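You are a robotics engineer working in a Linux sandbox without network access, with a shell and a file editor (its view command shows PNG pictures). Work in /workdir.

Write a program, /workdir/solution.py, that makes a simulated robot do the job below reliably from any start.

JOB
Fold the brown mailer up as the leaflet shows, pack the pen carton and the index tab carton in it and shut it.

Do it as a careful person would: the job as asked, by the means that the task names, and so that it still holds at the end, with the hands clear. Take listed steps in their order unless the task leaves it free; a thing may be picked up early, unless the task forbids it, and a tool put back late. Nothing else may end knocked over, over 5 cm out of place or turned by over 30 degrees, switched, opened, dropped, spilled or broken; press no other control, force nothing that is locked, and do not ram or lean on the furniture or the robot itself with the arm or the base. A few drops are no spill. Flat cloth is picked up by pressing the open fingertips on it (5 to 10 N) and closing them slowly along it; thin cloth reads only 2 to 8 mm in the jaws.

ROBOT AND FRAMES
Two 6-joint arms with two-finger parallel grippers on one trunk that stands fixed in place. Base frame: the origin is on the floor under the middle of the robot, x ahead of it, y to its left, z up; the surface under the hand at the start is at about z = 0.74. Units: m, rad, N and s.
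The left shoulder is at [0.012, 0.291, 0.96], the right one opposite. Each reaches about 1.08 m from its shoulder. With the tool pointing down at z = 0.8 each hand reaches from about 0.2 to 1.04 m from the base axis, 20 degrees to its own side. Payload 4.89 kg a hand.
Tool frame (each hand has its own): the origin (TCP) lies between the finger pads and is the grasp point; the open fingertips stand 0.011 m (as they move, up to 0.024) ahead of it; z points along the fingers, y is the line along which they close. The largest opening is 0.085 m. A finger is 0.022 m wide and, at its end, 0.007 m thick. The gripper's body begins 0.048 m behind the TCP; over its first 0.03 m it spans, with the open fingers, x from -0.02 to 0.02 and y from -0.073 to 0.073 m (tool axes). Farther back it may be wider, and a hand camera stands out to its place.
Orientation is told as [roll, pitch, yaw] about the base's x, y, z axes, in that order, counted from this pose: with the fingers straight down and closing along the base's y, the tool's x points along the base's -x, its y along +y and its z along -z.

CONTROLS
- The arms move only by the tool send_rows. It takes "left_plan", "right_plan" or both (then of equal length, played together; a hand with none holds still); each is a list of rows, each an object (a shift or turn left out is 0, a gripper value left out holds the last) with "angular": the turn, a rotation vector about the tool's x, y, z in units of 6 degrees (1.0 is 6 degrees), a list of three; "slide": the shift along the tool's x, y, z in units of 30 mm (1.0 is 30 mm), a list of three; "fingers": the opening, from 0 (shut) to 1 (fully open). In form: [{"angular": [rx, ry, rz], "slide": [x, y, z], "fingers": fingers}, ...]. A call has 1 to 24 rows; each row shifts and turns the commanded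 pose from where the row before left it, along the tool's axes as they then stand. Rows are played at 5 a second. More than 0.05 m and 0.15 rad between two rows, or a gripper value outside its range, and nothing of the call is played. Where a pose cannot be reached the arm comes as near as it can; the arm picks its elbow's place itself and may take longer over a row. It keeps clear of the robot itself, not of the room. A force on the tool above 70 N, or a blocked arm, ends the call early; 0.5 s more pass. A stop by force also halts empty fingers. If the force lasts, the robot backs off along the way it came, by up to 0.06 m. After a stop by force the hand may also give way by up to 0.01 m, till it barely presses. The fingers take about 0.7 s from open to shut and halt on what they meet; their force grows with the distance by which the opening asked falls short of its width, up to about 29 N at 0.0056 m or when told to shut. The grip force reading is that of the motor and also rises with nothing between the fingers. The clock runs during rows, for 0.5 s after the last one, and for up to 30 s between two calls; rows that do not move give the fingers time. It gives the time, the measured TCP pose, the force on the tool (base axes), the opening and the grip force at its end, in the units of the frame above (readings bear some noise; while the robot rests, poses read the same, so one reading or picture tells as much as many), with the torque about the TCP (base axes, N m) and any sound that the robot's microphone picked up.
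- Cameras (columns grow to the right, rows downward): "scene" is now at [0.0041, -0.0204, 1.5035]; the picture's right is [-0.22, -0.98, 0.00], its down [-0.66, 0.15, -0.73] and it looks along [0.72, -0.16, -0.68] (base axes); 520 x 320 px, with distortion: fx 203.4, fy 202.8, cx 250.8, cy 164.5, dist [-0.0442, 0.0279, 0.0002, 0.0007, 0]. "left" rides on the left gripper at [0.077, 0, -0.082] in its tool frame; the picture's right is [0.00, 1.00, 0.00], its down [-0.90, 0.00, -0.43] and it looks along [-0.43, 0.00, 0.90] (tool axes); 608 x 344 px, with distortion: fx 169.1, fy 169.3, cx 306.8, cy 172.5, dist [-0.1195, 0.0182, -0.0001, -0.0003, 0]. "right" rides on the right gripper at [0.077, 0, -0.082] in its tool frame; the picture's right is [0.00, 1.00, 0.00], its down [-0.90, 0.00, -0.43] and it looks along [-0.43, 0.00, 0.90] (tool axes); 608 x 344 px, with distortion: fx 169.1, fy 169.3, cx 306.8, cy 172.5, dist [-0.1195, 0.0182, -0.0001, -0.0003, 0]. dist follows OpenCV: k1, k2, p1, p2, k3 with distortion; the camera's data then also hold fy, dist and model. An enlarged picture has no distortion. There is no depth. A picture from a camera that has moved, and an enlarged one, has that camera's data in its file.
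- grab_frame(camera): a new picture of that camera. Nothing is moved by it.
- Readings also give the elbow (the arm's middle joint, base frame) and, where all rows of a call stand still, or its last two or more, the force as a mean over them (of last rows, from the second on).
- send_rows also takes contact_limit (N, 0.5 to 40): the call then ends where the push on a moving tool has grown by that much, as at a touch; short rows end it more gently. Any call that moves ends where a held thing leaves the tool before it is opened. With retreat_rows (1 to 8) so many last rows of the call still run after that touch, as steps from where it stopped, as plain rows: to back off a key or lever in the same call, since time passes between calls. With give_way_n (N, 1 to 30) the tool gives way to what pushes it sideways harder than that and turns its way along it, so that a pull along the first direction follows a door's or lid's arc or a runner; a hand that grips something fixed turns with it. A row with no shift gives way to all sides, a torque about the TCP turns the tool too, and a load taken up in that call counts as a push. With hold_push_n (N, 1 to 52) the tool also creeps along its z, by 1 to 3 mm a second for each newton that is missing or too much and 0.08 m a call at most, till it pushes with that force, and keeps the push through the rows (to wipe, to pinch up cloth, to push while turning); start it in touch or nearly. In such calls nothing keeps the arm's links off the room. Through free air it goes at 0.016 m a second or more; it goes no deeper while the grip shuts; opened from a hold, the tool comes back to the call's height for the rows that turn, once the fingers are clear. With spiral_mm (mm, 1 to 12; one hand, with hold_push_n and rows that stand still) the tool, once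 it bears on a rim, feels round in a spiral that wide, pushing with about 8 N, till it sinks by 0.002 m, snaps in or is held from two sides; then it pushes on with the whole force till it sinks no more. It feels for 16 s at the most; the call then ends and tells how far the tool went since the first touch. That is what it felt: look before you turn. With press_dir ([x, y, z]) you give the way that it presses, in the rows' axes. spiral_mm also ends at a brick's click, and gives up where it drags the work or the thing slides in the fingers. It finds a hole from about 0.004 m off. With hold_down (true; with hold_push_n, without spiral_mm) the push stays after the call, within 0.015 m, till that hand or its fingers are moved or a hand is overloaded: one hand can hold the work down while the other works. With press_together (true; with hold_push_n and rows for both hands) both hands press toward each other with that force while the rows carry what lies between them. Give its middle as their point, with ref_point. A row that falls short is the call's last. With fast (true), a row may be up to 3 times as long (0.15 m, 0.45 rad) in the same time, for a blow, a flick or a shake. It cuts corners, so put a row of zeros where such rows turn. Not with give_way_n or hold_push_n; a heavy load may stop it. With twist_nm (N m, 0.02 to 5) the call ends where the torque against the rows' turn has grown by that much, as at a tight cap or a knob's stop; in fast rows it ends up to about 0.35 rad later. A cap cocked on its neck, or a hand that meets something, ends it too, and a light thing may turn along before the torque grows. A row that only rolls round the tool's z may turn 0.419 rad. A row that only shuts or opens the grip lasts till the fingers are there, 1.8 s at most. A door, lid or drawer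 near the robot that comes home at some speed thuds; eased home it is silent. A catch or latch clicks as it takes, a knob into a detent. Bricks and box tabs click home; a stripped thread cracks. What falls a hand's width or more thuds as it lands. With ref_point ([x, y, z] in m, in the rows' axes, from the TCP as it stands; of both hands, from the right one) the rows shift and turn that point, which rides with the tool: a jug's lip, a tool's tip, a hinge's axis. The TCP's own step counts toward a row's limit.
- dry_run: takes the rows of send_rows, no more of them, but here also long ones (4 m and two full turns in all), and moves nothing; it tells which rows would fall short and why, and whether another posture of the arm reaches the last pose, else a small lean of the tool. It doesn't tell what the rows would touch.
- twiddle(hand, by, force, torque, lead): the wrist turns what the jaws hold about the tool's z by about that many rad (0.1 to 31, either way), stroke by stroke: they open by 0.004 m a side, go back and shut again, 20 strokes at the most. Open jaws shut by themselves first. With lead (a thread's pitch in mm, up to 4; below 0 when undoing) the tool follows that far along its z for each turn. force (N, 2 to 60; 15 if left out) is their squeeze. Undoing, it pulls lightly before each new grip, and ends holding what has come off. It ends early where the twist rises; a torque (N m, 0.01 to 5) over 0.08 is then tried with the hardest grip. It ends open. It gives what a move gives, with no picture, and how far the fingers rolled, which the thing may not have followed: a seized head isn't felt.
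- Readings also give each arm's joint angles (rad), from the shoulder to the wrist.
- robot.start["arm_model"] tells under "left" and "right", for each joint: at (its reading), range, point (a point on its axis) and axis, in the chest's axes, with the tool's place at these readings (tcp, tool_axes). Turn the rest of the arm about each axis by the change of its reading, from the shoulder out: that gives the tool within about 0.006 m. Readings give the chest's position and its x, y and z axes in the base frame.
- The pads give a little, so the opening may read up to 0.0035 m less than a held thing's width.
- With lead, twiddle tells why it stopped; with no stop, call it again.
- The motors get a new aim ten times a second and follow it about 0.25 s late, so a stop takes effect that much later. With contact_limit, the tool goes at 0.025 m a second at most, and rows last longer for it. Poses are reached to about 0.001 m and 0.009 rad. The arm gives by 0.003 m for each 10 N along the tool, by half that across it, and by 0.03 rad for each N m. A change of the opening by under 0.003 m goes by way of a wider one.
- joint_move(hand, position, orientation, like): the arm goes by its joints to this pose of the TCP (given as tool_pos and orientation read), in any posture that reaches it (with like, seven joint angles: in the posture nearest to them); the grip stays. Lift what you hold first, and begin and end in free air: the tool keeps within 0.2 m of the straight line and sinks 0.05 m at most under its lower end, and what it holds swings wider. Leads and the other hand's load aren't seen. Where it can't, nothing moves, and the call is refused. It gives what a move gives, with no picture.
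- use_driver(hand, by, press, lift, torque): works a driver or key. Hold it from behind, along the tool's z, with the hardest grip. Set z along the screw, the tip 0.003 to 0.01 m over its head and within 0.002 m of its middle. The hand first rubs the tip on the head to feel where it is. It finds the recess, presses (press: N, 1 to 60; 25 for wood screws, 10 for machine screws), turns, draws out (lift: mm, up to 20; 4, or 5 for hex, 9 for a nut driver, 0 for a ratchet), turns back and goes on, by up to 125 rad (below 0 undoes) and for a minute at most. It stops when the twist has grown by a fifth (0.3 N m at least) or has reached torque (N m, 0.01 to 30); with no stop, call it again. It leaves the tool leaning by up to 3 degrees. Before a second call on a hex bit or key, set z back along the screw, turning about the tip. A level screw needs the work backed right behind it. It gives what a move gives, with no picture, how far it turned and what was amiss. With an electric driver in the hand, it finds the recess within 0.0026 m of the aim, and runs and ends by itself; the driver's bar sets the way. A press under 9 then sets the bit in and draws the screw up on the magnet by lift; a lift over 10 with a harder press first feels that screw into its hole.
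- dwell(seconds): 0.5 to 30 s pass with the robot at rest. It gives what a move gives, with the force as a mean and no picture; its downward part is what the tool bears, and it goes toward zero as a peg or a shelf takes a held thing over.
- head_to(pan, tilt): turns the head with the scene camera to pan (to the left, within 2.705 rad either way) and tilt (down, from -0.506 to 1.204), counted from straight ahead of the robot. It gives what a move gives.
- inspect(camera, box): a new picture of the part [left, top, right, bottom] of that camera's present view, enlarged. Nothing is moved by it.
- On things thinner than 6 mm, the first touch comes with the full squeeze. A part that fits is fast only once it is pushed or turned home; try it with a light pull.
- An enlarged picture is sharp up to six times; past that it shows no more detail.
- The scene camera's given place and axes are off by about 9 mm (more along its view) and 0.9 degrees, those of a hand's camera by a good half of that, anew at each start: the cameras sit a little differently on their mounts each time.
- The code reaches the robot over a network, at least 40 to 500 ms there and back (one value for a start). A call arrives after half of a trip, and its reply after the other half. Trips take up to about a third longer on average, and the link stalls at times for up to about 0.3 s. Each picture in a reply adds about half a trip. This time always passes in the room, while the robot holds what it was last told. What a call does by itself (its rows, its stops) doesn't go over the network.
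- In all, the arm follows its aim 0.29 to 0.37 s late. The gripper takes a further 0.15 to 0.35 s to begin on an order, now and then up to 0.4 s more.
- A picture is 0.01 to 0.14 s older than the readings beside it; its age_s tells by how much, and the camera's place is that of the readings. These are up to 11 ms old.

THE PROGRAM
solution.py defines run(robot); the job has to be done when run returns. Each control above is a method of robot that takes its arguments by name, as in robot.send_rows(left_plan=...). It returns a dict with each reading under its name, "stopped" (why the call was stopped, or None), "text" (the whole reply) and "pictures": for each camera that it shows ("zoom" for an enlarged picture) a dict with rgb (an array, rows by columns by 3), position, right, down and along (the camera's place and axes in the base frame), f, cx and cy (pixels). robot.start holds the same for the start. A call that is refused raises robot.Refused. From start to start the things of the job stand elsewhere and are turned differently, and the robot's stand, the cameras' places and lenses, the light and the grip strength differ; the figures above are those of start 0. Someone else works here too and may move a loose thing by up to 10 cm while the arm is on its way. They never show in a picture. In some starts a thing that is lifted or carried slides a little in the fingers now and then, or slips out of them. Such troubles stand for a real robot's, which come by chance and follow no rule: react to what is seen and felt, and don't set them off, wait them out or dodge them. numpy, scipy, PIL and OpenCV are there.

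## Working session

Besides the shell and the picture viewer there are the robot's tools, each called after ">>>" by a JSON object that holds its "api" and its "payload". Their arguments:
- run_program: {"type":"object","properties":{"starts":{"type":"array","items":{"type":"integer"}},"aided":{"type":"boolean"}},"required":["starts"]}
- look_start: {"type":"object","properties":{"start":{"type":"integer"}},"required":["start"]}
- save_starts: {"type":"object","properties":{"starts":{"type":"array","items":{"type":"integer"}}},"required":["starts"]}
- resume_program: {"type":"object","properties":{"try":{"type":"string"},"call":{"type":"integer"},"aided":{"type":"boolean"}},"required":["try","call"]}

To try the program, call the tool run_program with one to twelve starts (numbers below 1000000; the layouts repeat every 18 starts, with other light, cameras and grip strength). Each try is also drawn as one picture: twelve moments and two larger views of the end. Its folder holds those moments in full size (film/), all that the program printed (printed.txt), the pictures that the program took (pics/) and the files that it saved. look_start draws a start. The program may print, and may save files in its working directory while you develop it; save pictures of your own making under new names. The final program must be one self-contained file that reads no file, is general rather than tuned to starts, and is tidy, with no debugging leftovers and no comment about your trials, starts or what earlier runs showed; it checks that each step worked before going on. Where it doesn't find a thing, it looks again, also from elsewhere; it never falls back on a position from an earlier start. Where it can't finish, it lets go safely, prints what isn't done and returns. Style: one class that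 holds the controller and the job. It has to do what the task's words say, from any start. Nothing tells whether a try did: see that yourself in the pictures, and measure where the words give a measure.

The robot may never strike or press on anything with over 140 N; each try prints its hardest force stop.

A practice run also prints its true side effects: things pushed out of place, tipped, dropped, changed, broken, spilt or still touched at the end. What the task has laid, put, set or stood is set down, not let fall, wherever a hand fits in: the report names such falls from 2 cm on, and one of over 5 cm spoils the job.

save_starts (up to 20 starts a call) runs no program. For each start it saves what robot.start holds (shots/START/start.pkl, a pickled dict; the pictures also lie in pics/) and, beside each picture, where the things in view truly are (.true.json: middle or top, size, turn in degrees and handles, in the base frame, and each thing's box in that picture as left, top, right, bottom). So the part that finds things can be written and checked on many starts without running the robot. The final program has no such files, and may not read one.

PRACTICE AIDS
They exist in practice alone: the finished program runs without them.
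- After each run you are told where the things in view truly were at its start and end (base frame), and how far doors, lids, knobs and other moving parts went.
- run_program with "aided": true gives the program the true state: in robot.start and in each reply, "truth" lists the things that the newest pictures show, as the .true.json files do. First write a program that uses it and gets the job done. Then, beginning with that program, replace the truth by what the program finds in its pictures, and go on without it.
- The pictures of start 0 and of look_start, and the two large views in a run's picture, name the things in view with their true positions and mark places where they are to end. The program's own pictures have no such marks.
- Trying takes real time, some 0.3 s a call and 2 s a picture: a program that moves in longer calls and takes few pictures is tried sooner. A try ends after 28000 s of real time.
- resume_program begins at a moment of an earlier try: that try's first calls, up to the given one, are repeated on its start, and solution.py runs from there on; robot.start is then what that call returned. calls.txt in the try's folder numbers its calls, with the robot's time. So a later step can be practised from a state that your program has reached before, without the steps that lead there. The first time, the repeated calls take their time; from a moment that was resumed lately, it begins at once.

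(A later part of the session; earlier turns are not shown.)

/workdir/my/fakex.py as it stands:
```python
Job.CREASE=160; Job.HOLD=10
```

```bash
cd /workdir && my/L 040_start15 "MARK raise_back"; cat runs/040_start15/printed.txt | tail -5
```

```text
MARK raise_back_wall call 36 real 125
[37 55s] slip_finger_under_lid:1002 L F1 w36 R F1 w0 
[38 56s] take_front_wall:973 L e-3,2,-1 F1 w36 
 SEE[42] take_front_wall:974 mai ok 402/839 402/839 (675,-313,-108) err 0.7 -0.0 -0.0 | 
[43 60s] take_front_wall:976 L e3,-0,-1 F1 w36 
[44 61s] take_front_wall:977 L F1 w36 
[45 63s] take_front_wall:978 L F1 w3 
[46 64s] take_front_wall:979 L F3 w3 
[47 64s] carry:961 L e3,-1,-0 F3 w3 
 SEE[51] slip_finger_under_lid:1006 mai ok 357/772 357/772 (669,-314,-106) err 1.1 0.4 -0.1 | 
[52 68s] slip_finger_under_lid:1007 L e2,-0,-1 F1 w3 R F1 w0 fw=-3 
[53 69s] slip_finger_under_lid:1009 R F1 w0 
[54 71s] slip_finger_under_lid:1010 L e2,-0,-1 F1 w3 fw=3 bw=2 l=2 
[55 72s] slip_finger_under_lid:1011 L e2,-0,-1 F2 w36 fw=1 
[56 73s] slip_finger_under_lid:1012 L e2,-2,-0 F1 w36 
[57 79s] raise_back_wall:1020 L e-2,-0,7 F17 w49 row=11 fw=-32 rlw=-12 bw=-57 l=-9 
[58 82s] raise_back_wall:1023 R e63,-46,105 F1 w0 rfe=-6 fw=-21 rlw=-2 bw=-92 l=-8 stopped in row 14 (left hand): the held thing left the tool; the co
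[59 85s] raise_back_wall:1023 L e-0,-0,6 F14 w45 R F4 w0 rfe=-1 rbe=5 bw=-137 l=-18 
[60 87s] raise_back_wall:1024 L e-0,-0,6 F15 w45 R F3 w0 rbe=9 bw=-139 l=-25 
[62 106s] raise_back_wall:1027 L e-0,-0,7 F15 w45 R F1 w0 rbe=1 fw=-17 bw=-90 l=-12 
[63 111s] raise_back_wall:1029 L F1 w36 R F1 w0 row=6 bw=-97 
 SEE[67] raise_back_wall:1032 mai NO 9/559 11/575 13/664 28/533 (669,-314,-106) err 41.7 -263.7 -23.4 tilt141 back=86(-97) lid=0(-11) | 
[68 117s] look_round:645 R F1 w85 
 SEE[72] search:718 mai NO 5/478 27/531 12/494 27/430 (669,-314,-106) err 40.2 -267.0 -22.9 tilt140 back=86(-96) lid=0(-11) | 
[73 127s] look_round:645 R F1 w85 row=7 bw=-95 
 SEE[77] search:718 mai NO 14/500 12/500 11/510 47/366 (669,-314,-106) err 40.0 -269.5 -23.5 tilt140 back=86(-95) lid=0(-11) | 
[78 137s] look_round:645 R e0,1,3 F1 w85 bw=-91 
 SEE[82] search:718 mai NO 15/535 16/533 16/492 36/465 (669,-314,-106) err 39.4 -284.3 -29.0 tilt138 back=86(-91) lid=0(-11) | 
^^^^^^^^^^^^^^^^^^^^^^^^^^^^^^^
 File "solution.py", line 620, in check
 raise Setback(otherwise)
<run_path>.Setback: the mailer isn't to be seen


END real 338
Stopped: the mailer isn't to be seen. Not done: folding the back wall, folding the front wall, folding the side walls, packing the cartons, folding the lid's flaps, shutting the lid.
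```

View /workdir/runs/040_start15/film.png

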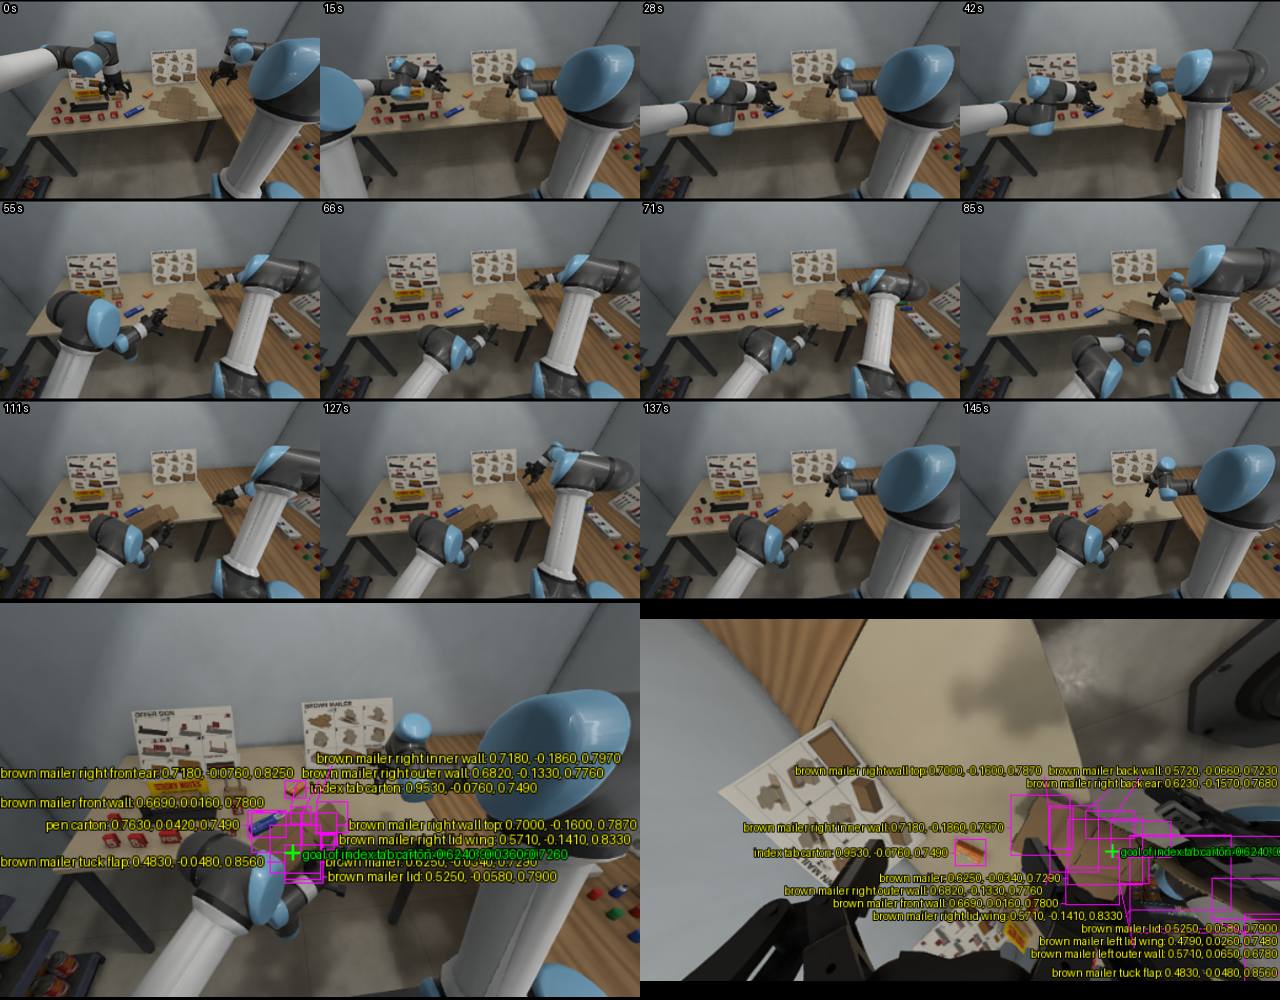

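```bash
cd /workdir && my/L 040_start11 "MARK raise_back"; echo; my/L 040_start4 "MARK make_room"
```

```text
MARK raise_back_wall call 42 real 143
[43 65s] slip_finger_under_lid:1002 L F1 w37 R F1 w0 
[44 66s] take_front_wall:973 L F0 w37 
 SEE[48] take_front_wall:974 mai ok 478/1021 478/1021 (621,-393,-92) err -0.4 0.3 0.2 | 
[49 70s] take_front_wall:976 L F1 w37 
[50 70s] take_front_wall:977 L F1 w37 
[51 72s] take_front_wall:978 L F0 w3 
[52 73s] take_front_wall:979 L F1 w3 
[53 74s] carry:961 L F1 w3 
 SEE[57] slip_finger_under_lid:1006 mai ok 326/804 326/804 (618,-368,-106) err -0.1 0.3 0.0 | 
[58 78s] slip_finger_under_lid:1007 L F1 w3 R F1 w0 fw=-3 
[59 79s] slip_finger_under_lid:1009 R F1 w0 
[60 80s] slip_finger_under_lid:1010 L F1 w3 fw=2 bw=2 
[61 82s] slip_finger_under_lid:1011 L F1 w36 
[62 83s] slip_finger_under_lid:1012 L F1 w36 
[63 88s] raise_back_wall:1020 L e1,0,9 F18 w44 bw=6 l=5 
[64 92s] raise_back_wall:1023 L e1,0,9 F18 w44 R F3 w0 bw=131 l=1 
[65 94s] raise_back_wall:1024 L e0,0,9 F18 w44 R e4,-2,6 F12 w0 bw=144 lbe=-18 rbe=-18 
[67 114s] raise_back_wall:1027 L e-0,0,9 F17 w44 R F1 w0 bw=86 lbe=-12 rbe=-12 
[68 119s] raise_back_wall:1029 L F1 w36 R F1 w0 
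 SEE[72] raise_back_wall:1032 mai ok 407/550 407/550 407/550 (615,-364,-105) err -0.7 1.3 -0.0 back=86(86) lid=2(1) | 
MARK raise_front_wall call 72 real 280
[73 123s] take_front_wall:973 L F0 w36 
 SEE[77] take_front_wall:974 mai ok 414/771 414/771 414/771 414/771 (615,-364,-105) err -0.7 1.4 -0.0 back=86(86) lid=1(1) | 
[78 127s] take_front_wall:976 L F2 w36 
[79 128s] take_front_wall:977 L F1 w36 
[80 129s] take_front_wall:978 L F1 w3 fw=-0 
[81 130s] take_front_wall:979 L F1 w3 
[82 133s] raise_front_wall:1038 L F2 w3 fw=103 bw=80 
[84 143s] raise_front_wall:1040 L F1 w3 fw=89 
 SEE[88] raise_front_wall:1043 mai ok 358/517 358/516 351/509 (616,-363,-106) err -1.0 1.9 -0.1 back=79(80) lid=1(0) front=89(89) | 
MARK fold_sides call 88 real 332
[89 149s] fold_ear:1058 R F3 w0 rbe=145 rlw=89 
[91 154s] fold_ear:1061 R F1 w0 rbe=81 rlw=48 
[92 158s] fold_ear:1058 R F2 w0 rfe=158 
[94 163s] fold_ear:1061 R F0 w0 rfe=88 
[95 167s] right_back_wall:1069 R F1 w0 bw=86 
 SEE[99] fold_side:1122 mai ok 360/582 360/583 358/582 (615,-364,-106) err -0.8 0.8 0.4 back=85(86) lid=1(-0) | 
[100 173s] roll_side_wall:1092 R F1 w0 row=8 rwt=4 riw=4 
[101 178s] roll_side_wall:1093 R F2 w44 bw=77 rbe=88 rlw=80 row=84 
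[102 180s] roll_side_wall:1094 R F3 w44 bw=72 rbe=96 rlw=64 row=89 rwt=68 riw=26 
[103 183s] roll_side_wall:1095 L e-0,-3,-0 F7 w3 R e-0,3,2 F12 w46 rbe=89 rwt=41 riw=108 
[104 185s] press_side_wall_home:1105 L e-1,-3,-0 F10 w3 R e-1,2,2 F12 w22 rwt=45 riw=119 
[105 186s] press_side_wall_home:1106 L e-0,-3,-0 F10 w3 R e-1,1,8 F22 w18 rwt=50 
[106 187s] press_side_wall_home:1107 L e-0,-3,-0 F9 w3 R e-1,1,8 F23 w17 
[107 190s] press_side_wall_home:1110 L F8 w3 R e0,5,12 F39 w27 bw=74 rwt=45 riw=115 
[108 191s] press_side_wall_home:1110 L F11 w3 R e0,5,18 F42 w28 
[109 192s] press_side_wall_home:1110 L F9 w3 R e0,4,22 F58 w27 
[111 200s] press_side_wall_home:1114 L F8 w3 R e-0,3,-0 F8 w23 bw=77 rwt=50 
^^^^^^^^^^^^^^^^^^^^^^^^
 File "solution.py", line 620, in check
 raise Setback(otherwise)
<run_path>.Setback: the right wall hasn't clicked home


END real 446

MARK make_room call 15 real 53
[16 30s] make_room:1264 L e-1,-2,-2 F1 w85 
[17 34s] pick:864 R F1 w63 
 SEE[21] pick:865 pen ok 117/138 (824,-60,44) err 1.3 0.4 -0.1 | 
[22 38s] pick:868 R F0 w63 
[23 39s] pick:869 R F0 w63 
[24 42s] pick:870 R F1 w44 
[25 45s] park:884 R e2,1,1 F1 w44 
[26 46s] park:885 R F1 w44 
[27 48s] park:887 R F1 w63 
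[28 49s] park:888 R F0 w63 
 SEE[32] park:889 pen ok 135/138 (812,-34,-16) err 1.7 -0.3 0.2 | 
 SEE[36] bring_to_edge:812 mai ok 299/534 299/534 (798,-406,-74) err 2.0 -0.5 0.2 | 
[37 60s] bring_to_edge:817 R e1,1,3 F5 w0 
[38 63s] bring_to_edge:817 R F1 w0 
 SEE[42] bring_to_edge:812 mai ok 404/469 (778,-401,-84) err 1.0 -0.9 0.0 | 
[43 71s] drag:834 R e-0,1,2 F6 w0 
[44 73s] drag:834 R F1 w0 
 SEE[48] bring_to_edge:812 mai ok 409/580 (744,-352,-84) err 1.4 -0.4 -0.1 | 
[49 80s] drag:834 R F1 w0 
 SEE[53] bring_to_edge:812 mai ok 380/565 380/565 (726,-328,-85) err 1.3 -0.3 0.0 | 
[54 86s] drag:834 R F0 w0 
 SEE[58] bring_to_edge:812 mai ok 373/552 373/553 (720,-320,-85) err 1.3 -0.3 -0.1 | 
MARK raise_back_wall call 58 real 187
[59 93s] slip_finger_under_lid:1002 L e3,1,1 F1 w36 R e-7,6,-1 F1 w0 right hand out of reach, approached as far as the arm can: row 17 (row 17: joint 
n.py", line 588, in move_both
 raise Setback(f"the {NAME[side]} arm fell {short:.0f} mm short")
<run_path>.Setback: the right arm fell 10 mm short


END real 201
```

```bash
cd /workdir && my/L 040_start8 "MARK raise_back"
```

```text
MARK raise_back_wall call 68 real 244
[69 118s] slip_finger_under_lid:1002 L F1 w36 R e-1,-2,-4 F1 w0 
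[70 120s] take_front_wall:973 L F0 w36 
 SEE[74] take_front_wall:974 mai ok 628/849 (615,-377,-101) err 0.2 -1.7 0.0 | 
[75 124s] take_front_wall:976 L F1 w36 
[76 125s] take_front_wall:977 L e-1,0,-2 F1 w36 
[77 127s] take_front_wall:978 L F4 w3 
[78 128s] take_front_wall:979 L F4 w3 
[79 129s] carry:961 L F3 w3 
 SEE[83] slip_finger_under_lid:1006 mai ok 490/835 490/835 (621,-359,-106) err 0.9 -1.5 0.1 | 
[84 133s] slip_finger_under_lid:1007 L e-1,0,-2 F1 w3 R F0 w0 fw=-3 
[85 135s] slip_finger_under_lid:1009 R F1 w0 
[86 136s] slip_finger_under_lid:1010 L e-2,-0,-2 F2 w3 bw=2 fw=2 
[87 138s] slip_finger_under_lid:1011 L e-2,-0,-3 F1 w36 
[88 139s] slip_finger_under_lid:1012 L F0 w36 
[89 144s] raise_back_wall:1020 L e-2,-1,9 F18 w44 bw=6 l=4 
[90 149s] raise_back_wall:1023 L e-2,-1,9 F19 w44 R F3 w0 bw=132 l=11 
[91 152s] raise_back_wall:1024 L e-3,-1,9 F18 w44 R e4,-1,5 F15 w0 rbe=-21 bw=145 lbe=-21 l=9 
[93 172s] raise_back_wall:1027 L e-3,-0,9 F19 w44 R F1 w0 rbe=-13 bw=88 lbe=-13 
[94 177s] raise_back_wall:1029 L F1 w36 R F1 w0 
 SEE[98] raise_back_wall:1032 mai ok 361/546 361/546 361/546 361/546 (619,-356,-105) err 0.4 -0.5 -0.0 back=88(88) lid=10(9) | 
MARK raise_front_wall call 98 real 363
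[99 181s] take_front_wall:973 L F1 w36 
 SEE[103] take_front_wall:974 mai ok 395/717 395/717 395/717 395/717 (619,-356,-105) err 0.4 -0.5 -0.0 back=88(88) lid=10(9) | 
[104 186s] take_front_wall:976 L F1 w36 
[105 188s] take_front_wall:977 L F1 w36 
[106 189s] take_front_wall:978 L F1 w3 fw=-0 
[107 190s] take_front_wall:979 L F1 w3 
[108 194s] raise_front_wall:1038 L F5 w3 bw=82 fw=104 
[110 204s] raise_front_wall:1040 L F4 w3 bw=81 fw=89 
 SEE[114] raise_front_wall:1043 mai ok 285/496 285/496 161/575 (618,-355,-105) err 0.4 -1.1 0.1 back=80(81) lid=10(10) front=90(89) | 
MARK fold_sides call 114 real 418
[115 211s] fold_ear:1058 L F8 w3 R e-1,-2,-1 F2 w0 rbe=145 bw=78 
[117 217s] fold_ear:1061 L F6 w3 R e2,-2,-0 F1 w0 rbe=79 bw=71 
[118 222s] fold_ear:1058 L F6 w3 R F1 w0 rfe=154 
[120 226s] fold_ear:1061 L F7 w3 R F1 w0 rfe=88 
[121 231s] right_back_wall:1069 L F6 w3 R F1 w0 bw=87 
 SEE[125] fold_side:1122 mai ok 343/545 344/545 343/545 (618,-355,-105) err -0.5 -0.9 0.2 back=87(87) lid=11(10) | 
[126 238s] roll_side_wall:1092 L F5 w3 R F1 w0 riw=4 rwt=4 row=8 
[127 243s] roll_side_wall:1093 L F5 w3 R F1 w44 rwt=6 row=84 rbe=88 bw=82 
[128 246s] roll_side_wall:1094 L F6 w3 R e-1,-2,2 F4 w44 riw=12 rwt=79 row=87 
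[129 249s] roll_side_wall:1095 L F6 w3 R F2 w44 riw=75 rwt=82 row=89 rfe=89 
[130 251s] press_side_wall_home:1105 R e-1,0,3 F4 w10 riw=109 rwt=69 
[131 252s] press_side_wall_home:1106 L F6 w3 R e-0,0,3 F7 w10 
[132 254s] press_side_wall_home:1107 R e-0,-0,3 F6 w9 rwt=72 
[133 255s] press_side_wall_home:1110 L F7 w3 R e-0,-0,9 F21 w9 
[134 257s] press_side_wall_home:1110 L F7 w3 R e-0,-0,15 F38 w9 riw=107 
[135 258s] press_side_wall_home:1110 L F7 w3 R e-1,-0,18 F47 w9 riw=105 rwt=75 
[136 260s] press_side_wall_home:1110 R e-1,0,21 F50 w9 riw=102 rwt=78 
[137 261s] press_side_wall_home:1110 L F5 w3 R e-1,0,24 F52 w9 riw=100 rwt=80 heard: click, click 
[138 263s] press_side_wall_home:1114 R F3 w9 
[139 264s] let_go:1129 L F1 w34 
[140 268s] let_go:1130 L F1 w0 
[141 270s] carry:961 R F1 w9 
 SEE[145] fold_sides:1137 mai ok 322/493 322/493 225/458 322/493 (619,-362,-72) err 0.6 -1.5 0.5 back=82(83) lid=11(10) front=87(89) | 
[146 278s] fold_ear:1058 L e-1,-0,-2 F1 w0 lbe=149 
[148 283s] fold_ear:1061 L e2,1,-1 F0 w0 lbe=84 
[149 288s] fold_ear:1058 L F1 w0 lfe=160 
[151 292s] fold_ear:1061 L e-1,3,-6 F1 w0 lfe=90 
 SEE[155] fold_side:1122 mai ok 284/472 284/472 170/469 (619,-361,-72) err 0.4 -1.0 0.4 back=82(83) lid=11(10) | 
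[156 300s] roll_side_wall:1092 L e0,-3,3 F1 w0 low=9 liw=5 lwt=5 
[157 304s] roll_side_wall:1093 L e-1,-1,4 F1 w44 low=85 
[158 307s] roll_side_wall:1094 L e1,-2,5 F2 w44 low=88 lbe=89 liw=12 lwt=73 
[159 310s] roll_side_wall:1095 L e1,-2,5 F2 w44 liw=60 lwt=90 
[160 312s] press_side_wall_home:1105 L e1,-1,5 F6 w12 low=90 liw=108 lwt=69 
[161 314s] press_side_wall_home:1106 L e1,-1,10 F15 w11 R F5 w9 
[162 315s] press_side_wall_home:1107 L e1,-1,9 F16 w10 R F7 w9 liw=110 
[163 317s] press_side_wall_home:1110 L e0,-1,15 F27 w10 R F8 w9 
[164 318s] press_side_wall_home:1110 L e0,-1,21 F37 w10 R e1,-2,1 F8 w9 
[165 320s] press_side_wall_home:1110 L e0,-2,24 F41 w10 R e1,-3,1 F9 w9 liw=101 lwt=80 heard: click, click 
[166 322s] press_side_wall_home:1114 L F6 w10 R F6 w9 row=90 rbe=90 
[167 323s] let_go:1129 L e0,-3,4 F0 w34 
[168 326s] let_go:1130 L e-1,-4,4 F1 w0 bw=84 
[169 328s] carry:961 R F0 w9 
[170 329s] let_go:1129 R F1 w34 
[171 332s] let_go:1130 R F1 w0 
 SEE[175] fold_sides:1142 mai ok 544/615 544/615 544/615 (650,-384,-90) err -0.0 -0.8 0.2 back=83(84) lid=11(10) | 
MARK pack_cartons call 175 real 663
[176 338s] pack_cartons:1145 L F1 w85 R e2,0,-2 F0 w85 
[177 340s] pack:903 R e-2,3,-1 F2 w85 
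 SEE[181] pack:904 pen ok 128/138 (731,-69,-20) err 0.1 -1.4 0.5 | 
[182 344s] pick:864 R e-1,-4,-2 F0 w63 
 SEE[186] pick:865 pen ok 124/138 (731,-69,-19) err 0.0 -1.1 0.7 | 
[187 348s] pick:868 R F0 w63 
[188 350s] pick:869 R F1 w63 
[189 352s] pick:870 R F1 w44 
[190 358s] pack:907 R e2,2,-1 F1 w44 
[191 359s] pack:907 R e2,-2,0 F1 w44 
 SEE[195] pack:909 mai ok 328/511 328/511 328/512 328/511 (650,-384,-90) err -0.1 -1.1 0.1 back=82(84) lid=11(10) | 
[196 367s] pack:910 R F2 w44 
[197 368s] pack:911 R F1 w50 l=7 
[198 370s] pack:912 R e1,2,-2 F1 w50 
 SEE[202] pack:914 mai ok 379/512 378/512 378/511 (649,-384,-90) err -0.5 -1.1 -0.0 back=82(83) lid=9(8) | 
[203 379s] push_pens_back:925 R F2 w0 
[204 380s] push_pens_back:925 R e-2,2,2 F0 w0 
 SEE[208] pack:918 mai ok 450/563 450/564 451/563 (650,-384,-90) err -0.1 -0.7 0.1 back=82(83) lid=9(8) | 
 SEE[212] pack:919 pen ok 116/138 (678,-386,-90) err 0.9 -0.6 -0.3 | 
[213 389s] pack:903 R e0,1,-3 F0 w85 
 SEE[217] pack:904 ind ok 72/90 (903,-121,-4) err 0.5 -1.3 0.1 | 
[218 395s] pick:864 R e3,-3,3 F1 w85 
 SEE[222] pick:865 ind ok 66/90 (902,-121,-4) err 0.4 -1.3 0.1 | 
[223 398s] pick:868 R F0 w85 
[224 400s] pick:869 R F0 w85 
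[225 402s] pick:870 R F1 w80 
[226 407s] pack:907 R F1 w80 
 SEE[230] pack:909 mai ok 409/556 410/556 408/555 (650,-383,-90) err -0.0 -0.5 0.1 back=82(83) lid=10(8) | 
[231 415s] pack:910 R F1 w80 stopped in row 8 (right hand): the force on the tool changed by as much as was asked; the commanded pose now lies on the 
[232 416s] pack:911 R F0 w86 
[233 418s] pack:912 R F1 w86 
 SEE[237] pack:918 mai ok 411/560 411/561 411/560 (650,-384,-90) err 0.1 -0.7 0.1 back=81(83) lid=11(8) | 
 SEE[241] pack:919 ind ok 46/90 46/90 (628,-385,-89) err -0.4 -2.1 0.5 | 
MARK fold_lid call 241 real 768
[242 426s] fold_lid:1208 R F1 w0 
[243 430s] fold_lid:1209 L F1 w0 
 SEE[247] fold_lid:1210 mai ok 539/617 539/617 539/617 (650,-384,-90) err -0.1 -0.7 0.3 back=83(83) lid=9(8) | 
[248 436s] fold_lid:1211 L F0 w34 
[249 437s] fold_lid:1213 L F2 w10 
[250 440s] carry:961 L F3 w10 
[251 441s] fold_lid:1215 L F4 w10 R F1 w0 
 SEE[255] fold_lid:1216 mai ok 400/516 400/516 399/516 (639,-253,-89) err -1.0 -1.5 0.4 back=82(83) lid=9(8) | 
[256 449s] crease_wing:1158 L F9 w10 R e-0,-5,-1 F8 w0 rlw=24 bw=91 
[257 451s] crease_wing:1160 R F1 w44 rlw=18 l=16 
[258 453s] crease_wing:1161 L F7 w10 R F5 w44 rlw=13 l=29 llw=-2 
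[259 455s] crease_wing:1163 L F5 w10 R F4 w31 rlw=11 l=28 
[260 456s] crease_wing:1163 R e-1,1,-2 F2 w14 rlw=18 l=22 
[261 458s] crease_wing:1163 R F2 w0 rlw=15 l=20 
^^^^^^^^^^^^^^^^^^^^^^^^^^^^^^^
 File "solution.py", line 620, in check
 raise Setback(otherwise)
<run_path>.Setback: the right wing isn't folded


END real 827
```

```bash
cd /workdir && cat my/sub.py && cat my/fake2.py | head -80
```

```text
def sub(f,*pairs):
    import glob
    f=glob.glob(f'/workdir/src/{f}_*.py')[0]; s=open(f).read()
    for a,b in zip(pairs[::2],pairs[1::2]):
        assert s.count(a)==1,(s.count(a),a); s=s.replace(a,b)
    open(f,'w').write(s)
def redo(f,name,text):
    """replace the def of that name"""
    import glob,re
    f=glob.glob(f'/workdir/src/{f}_*.py')[0]; s=open(f).read()
    m=re.search(r'^( *)def %s\('%name,s,re.M); ind=len(m.group(1))
    e=re.compile(r'\n+(?=^ {0,%d}\S)|\n*\Z'%ind,re.M).search(s,m.end())
    s=s[:m.start()]+text.strip('\n')+s[e.start():] if text.strip() else s[:m.start()]+s[e.end():]
    open(f,'w').write(s)
import sys,os,pickle,glob,json,cv2,numpy as np,traceback
sys.path[:0]=['/workdir','/workdir/my']; os.makedirs('/tmp/fk',exist_ok=True); os.chdir('/tmp/fk')
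from fake import chain,dense,gpts,Rot,R0
import solution as S
def loadpic(f):
    c=json.load(open(f[:-4]+'.json')); c['rgb']=cv2.imread(f)[:,:,::-1].copy(); return c
class Fake:
    class Refused(Exception): pass
    def __init__(s,n):
        st=pickle.load(open(f'/workdir/shots/{n}/start.pkl','rb'))
        s.S={h:[np.array(st[h+'_tool_pos']),Rot.from_euler('xyz',st[h+'_orientation']).as_matrix()@R0,st[h+'_gripper_width']] for h in('left','right')}
        d=[d for d in sorted(glob.glob(f'/workdir/runs/*_start{n}')) if d[14:17]>='035' and os.path.exists(d+'/pics/004_zoom.png')][0]
        s.t=0; s.start=s.rep(); s.start['pictures']=st['pictures']; s.P=sorted(glob.glob(d+'/pics/*.png'))[3:12]; s.k=0; s.seen=set()
    def rep(s):
        r={'stopped':None,'text':'heard: click, click','time_s':s.t}
        for h,(p,R,g) in s.S.items(): r.update({h+'_tool_pos':p.copy(),h+'_orientation':Rot.from_matrix(R@R0.T).as_euler('xyz'),h+'_force':[0,0,0],h+'_gripper_width':g})
        return r
    def send_rows(s,left_plan=None,right_plan=None,**kw):
        P={h:v for h,v in(('left',left_plan),('right',right_plan)) if v}; Q={h:[chain(h,*s.S[h][:2])[0]] for h in P}; dm=9; low={h:9 for h in P}; E=(J.edge or 0)/1e3; hit=9
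        for i in range(len(list(P.values())[0])):
            for h in P:
                r=P[h][i]; p,R,g=s.S[h]; sl=np.array(r['slide'])*.03; an=np.radians(6)*np.array(r['angular'])
                if np.linalg.norm(sl)>.05 or np.linalg.norm(an)>.15: print('ROW TOO LONG')
                s.S[h]=[p+R@sl,R@Rot.from_rotvec(an).as_matrix(),r['fingers']*.085]; Q[h].append(chain(h,*s.S[h][:2])[0])
                G=s.S[h][0]+gpts(s.S[h][2])@s.S[h][1].T; low[h]=min(low[h],np.maximum(G[:,2]-.74,E-G[:,0]).min())
            A,B=[dense(chain(h,*s.S[h][:2])[1]) for h in('left','right')]; dm=min(dm,np.linalg.norm(A[:,None]-B,axis=2).min()); s.t+=.2
        s.t+=.7
        for h in P:
            q=np.array(Q[h]); w=[]
            if q[1:,6].min()<.02: w.append('slack %.3f row %d/%d'%(q[:,6].min(),q[:,6].argmin(),len(q)-1))
            if np.sin(q[:,4]).min()<.42: w.append('sing %.2f'%np.sin(q[:,4]).min())
            if abs(q[:,5]).max()>2.95 or abs(np.diff(q[:,5])).max()>2: w.append('q6')
            if q[:,3].max()>4.68: w.append('q4 %.2f'%q[:,3].max())
            if q[:,1].max()>1.9: w.append('q2')
            if q[:,2].max()>2.6: w.append('q3 %.2f'%q[:,2].max())
            if low[h]<.003 and S.where()[:4] not in 'bring drag press carry let_ pick park pack rais': w.append('table %.1f'%(low[h]*1e3))
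            if dm<float(os.environ.get("DM",.14)): w.append('arms %.3f'%dm)
            if w: print('  ',S.where(),h,*w)
        return s.rep()
    def grab_frame(s,camera,box=None):
        r=s.rep(); r['pictures']={'zoom' if box else camera:loadpic(s.P[s.k%9])}; s.k+=1; return r
    inspect=grab_frame
    def dwell(s,seconds): s.t+=seconds; return s.rep()
f=lambda s:'(%.0f,%.0f,%.0f)'%(s['x']-J.edge,s['y'],S.wrap(s['yaw']))
class Job(S.MailerJob):
    def look(s,thing,folds=None,span=130,**k): return True
    def check(s,c,m): pass
    def grip(s,side,gap):
        super().grip(side,gap); w=S.where(); fr=sys._getframe(1).f_locals
        return S.CARTON_SIZE[fr['carton']][not fr['across']] if 'across' in fr else 3
    def drag(s,t,p,g): super().drag(t,p,g); s.o.append('drag'+t[0]+f(s.state[t]))
    def park(s,c,g):
        a=f(s.state[c]); r=super().park(c,g); s.o.append('park'+c[0]+a+f(s.state[c])); return r
    def next_shove(s,st):
        r=super().next_shove(st)
        if r[1] and sys._getframe(1).f_code.co_name=='bring_to_edge': s.o.append('push'+f(r[0][-1]))
        return r
if os.path.exists('/workdir/my/fakex.py'): exec(open('/workdir/my/fakex.py').read())
for n in sys.argv[1:]:
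    F=Fake(n); J=Job(F); J.o=[]; print('start',n); J.run(); print('  edge',J.edge,J.right_end,'t %.0f'%F.t,*J.o)
```

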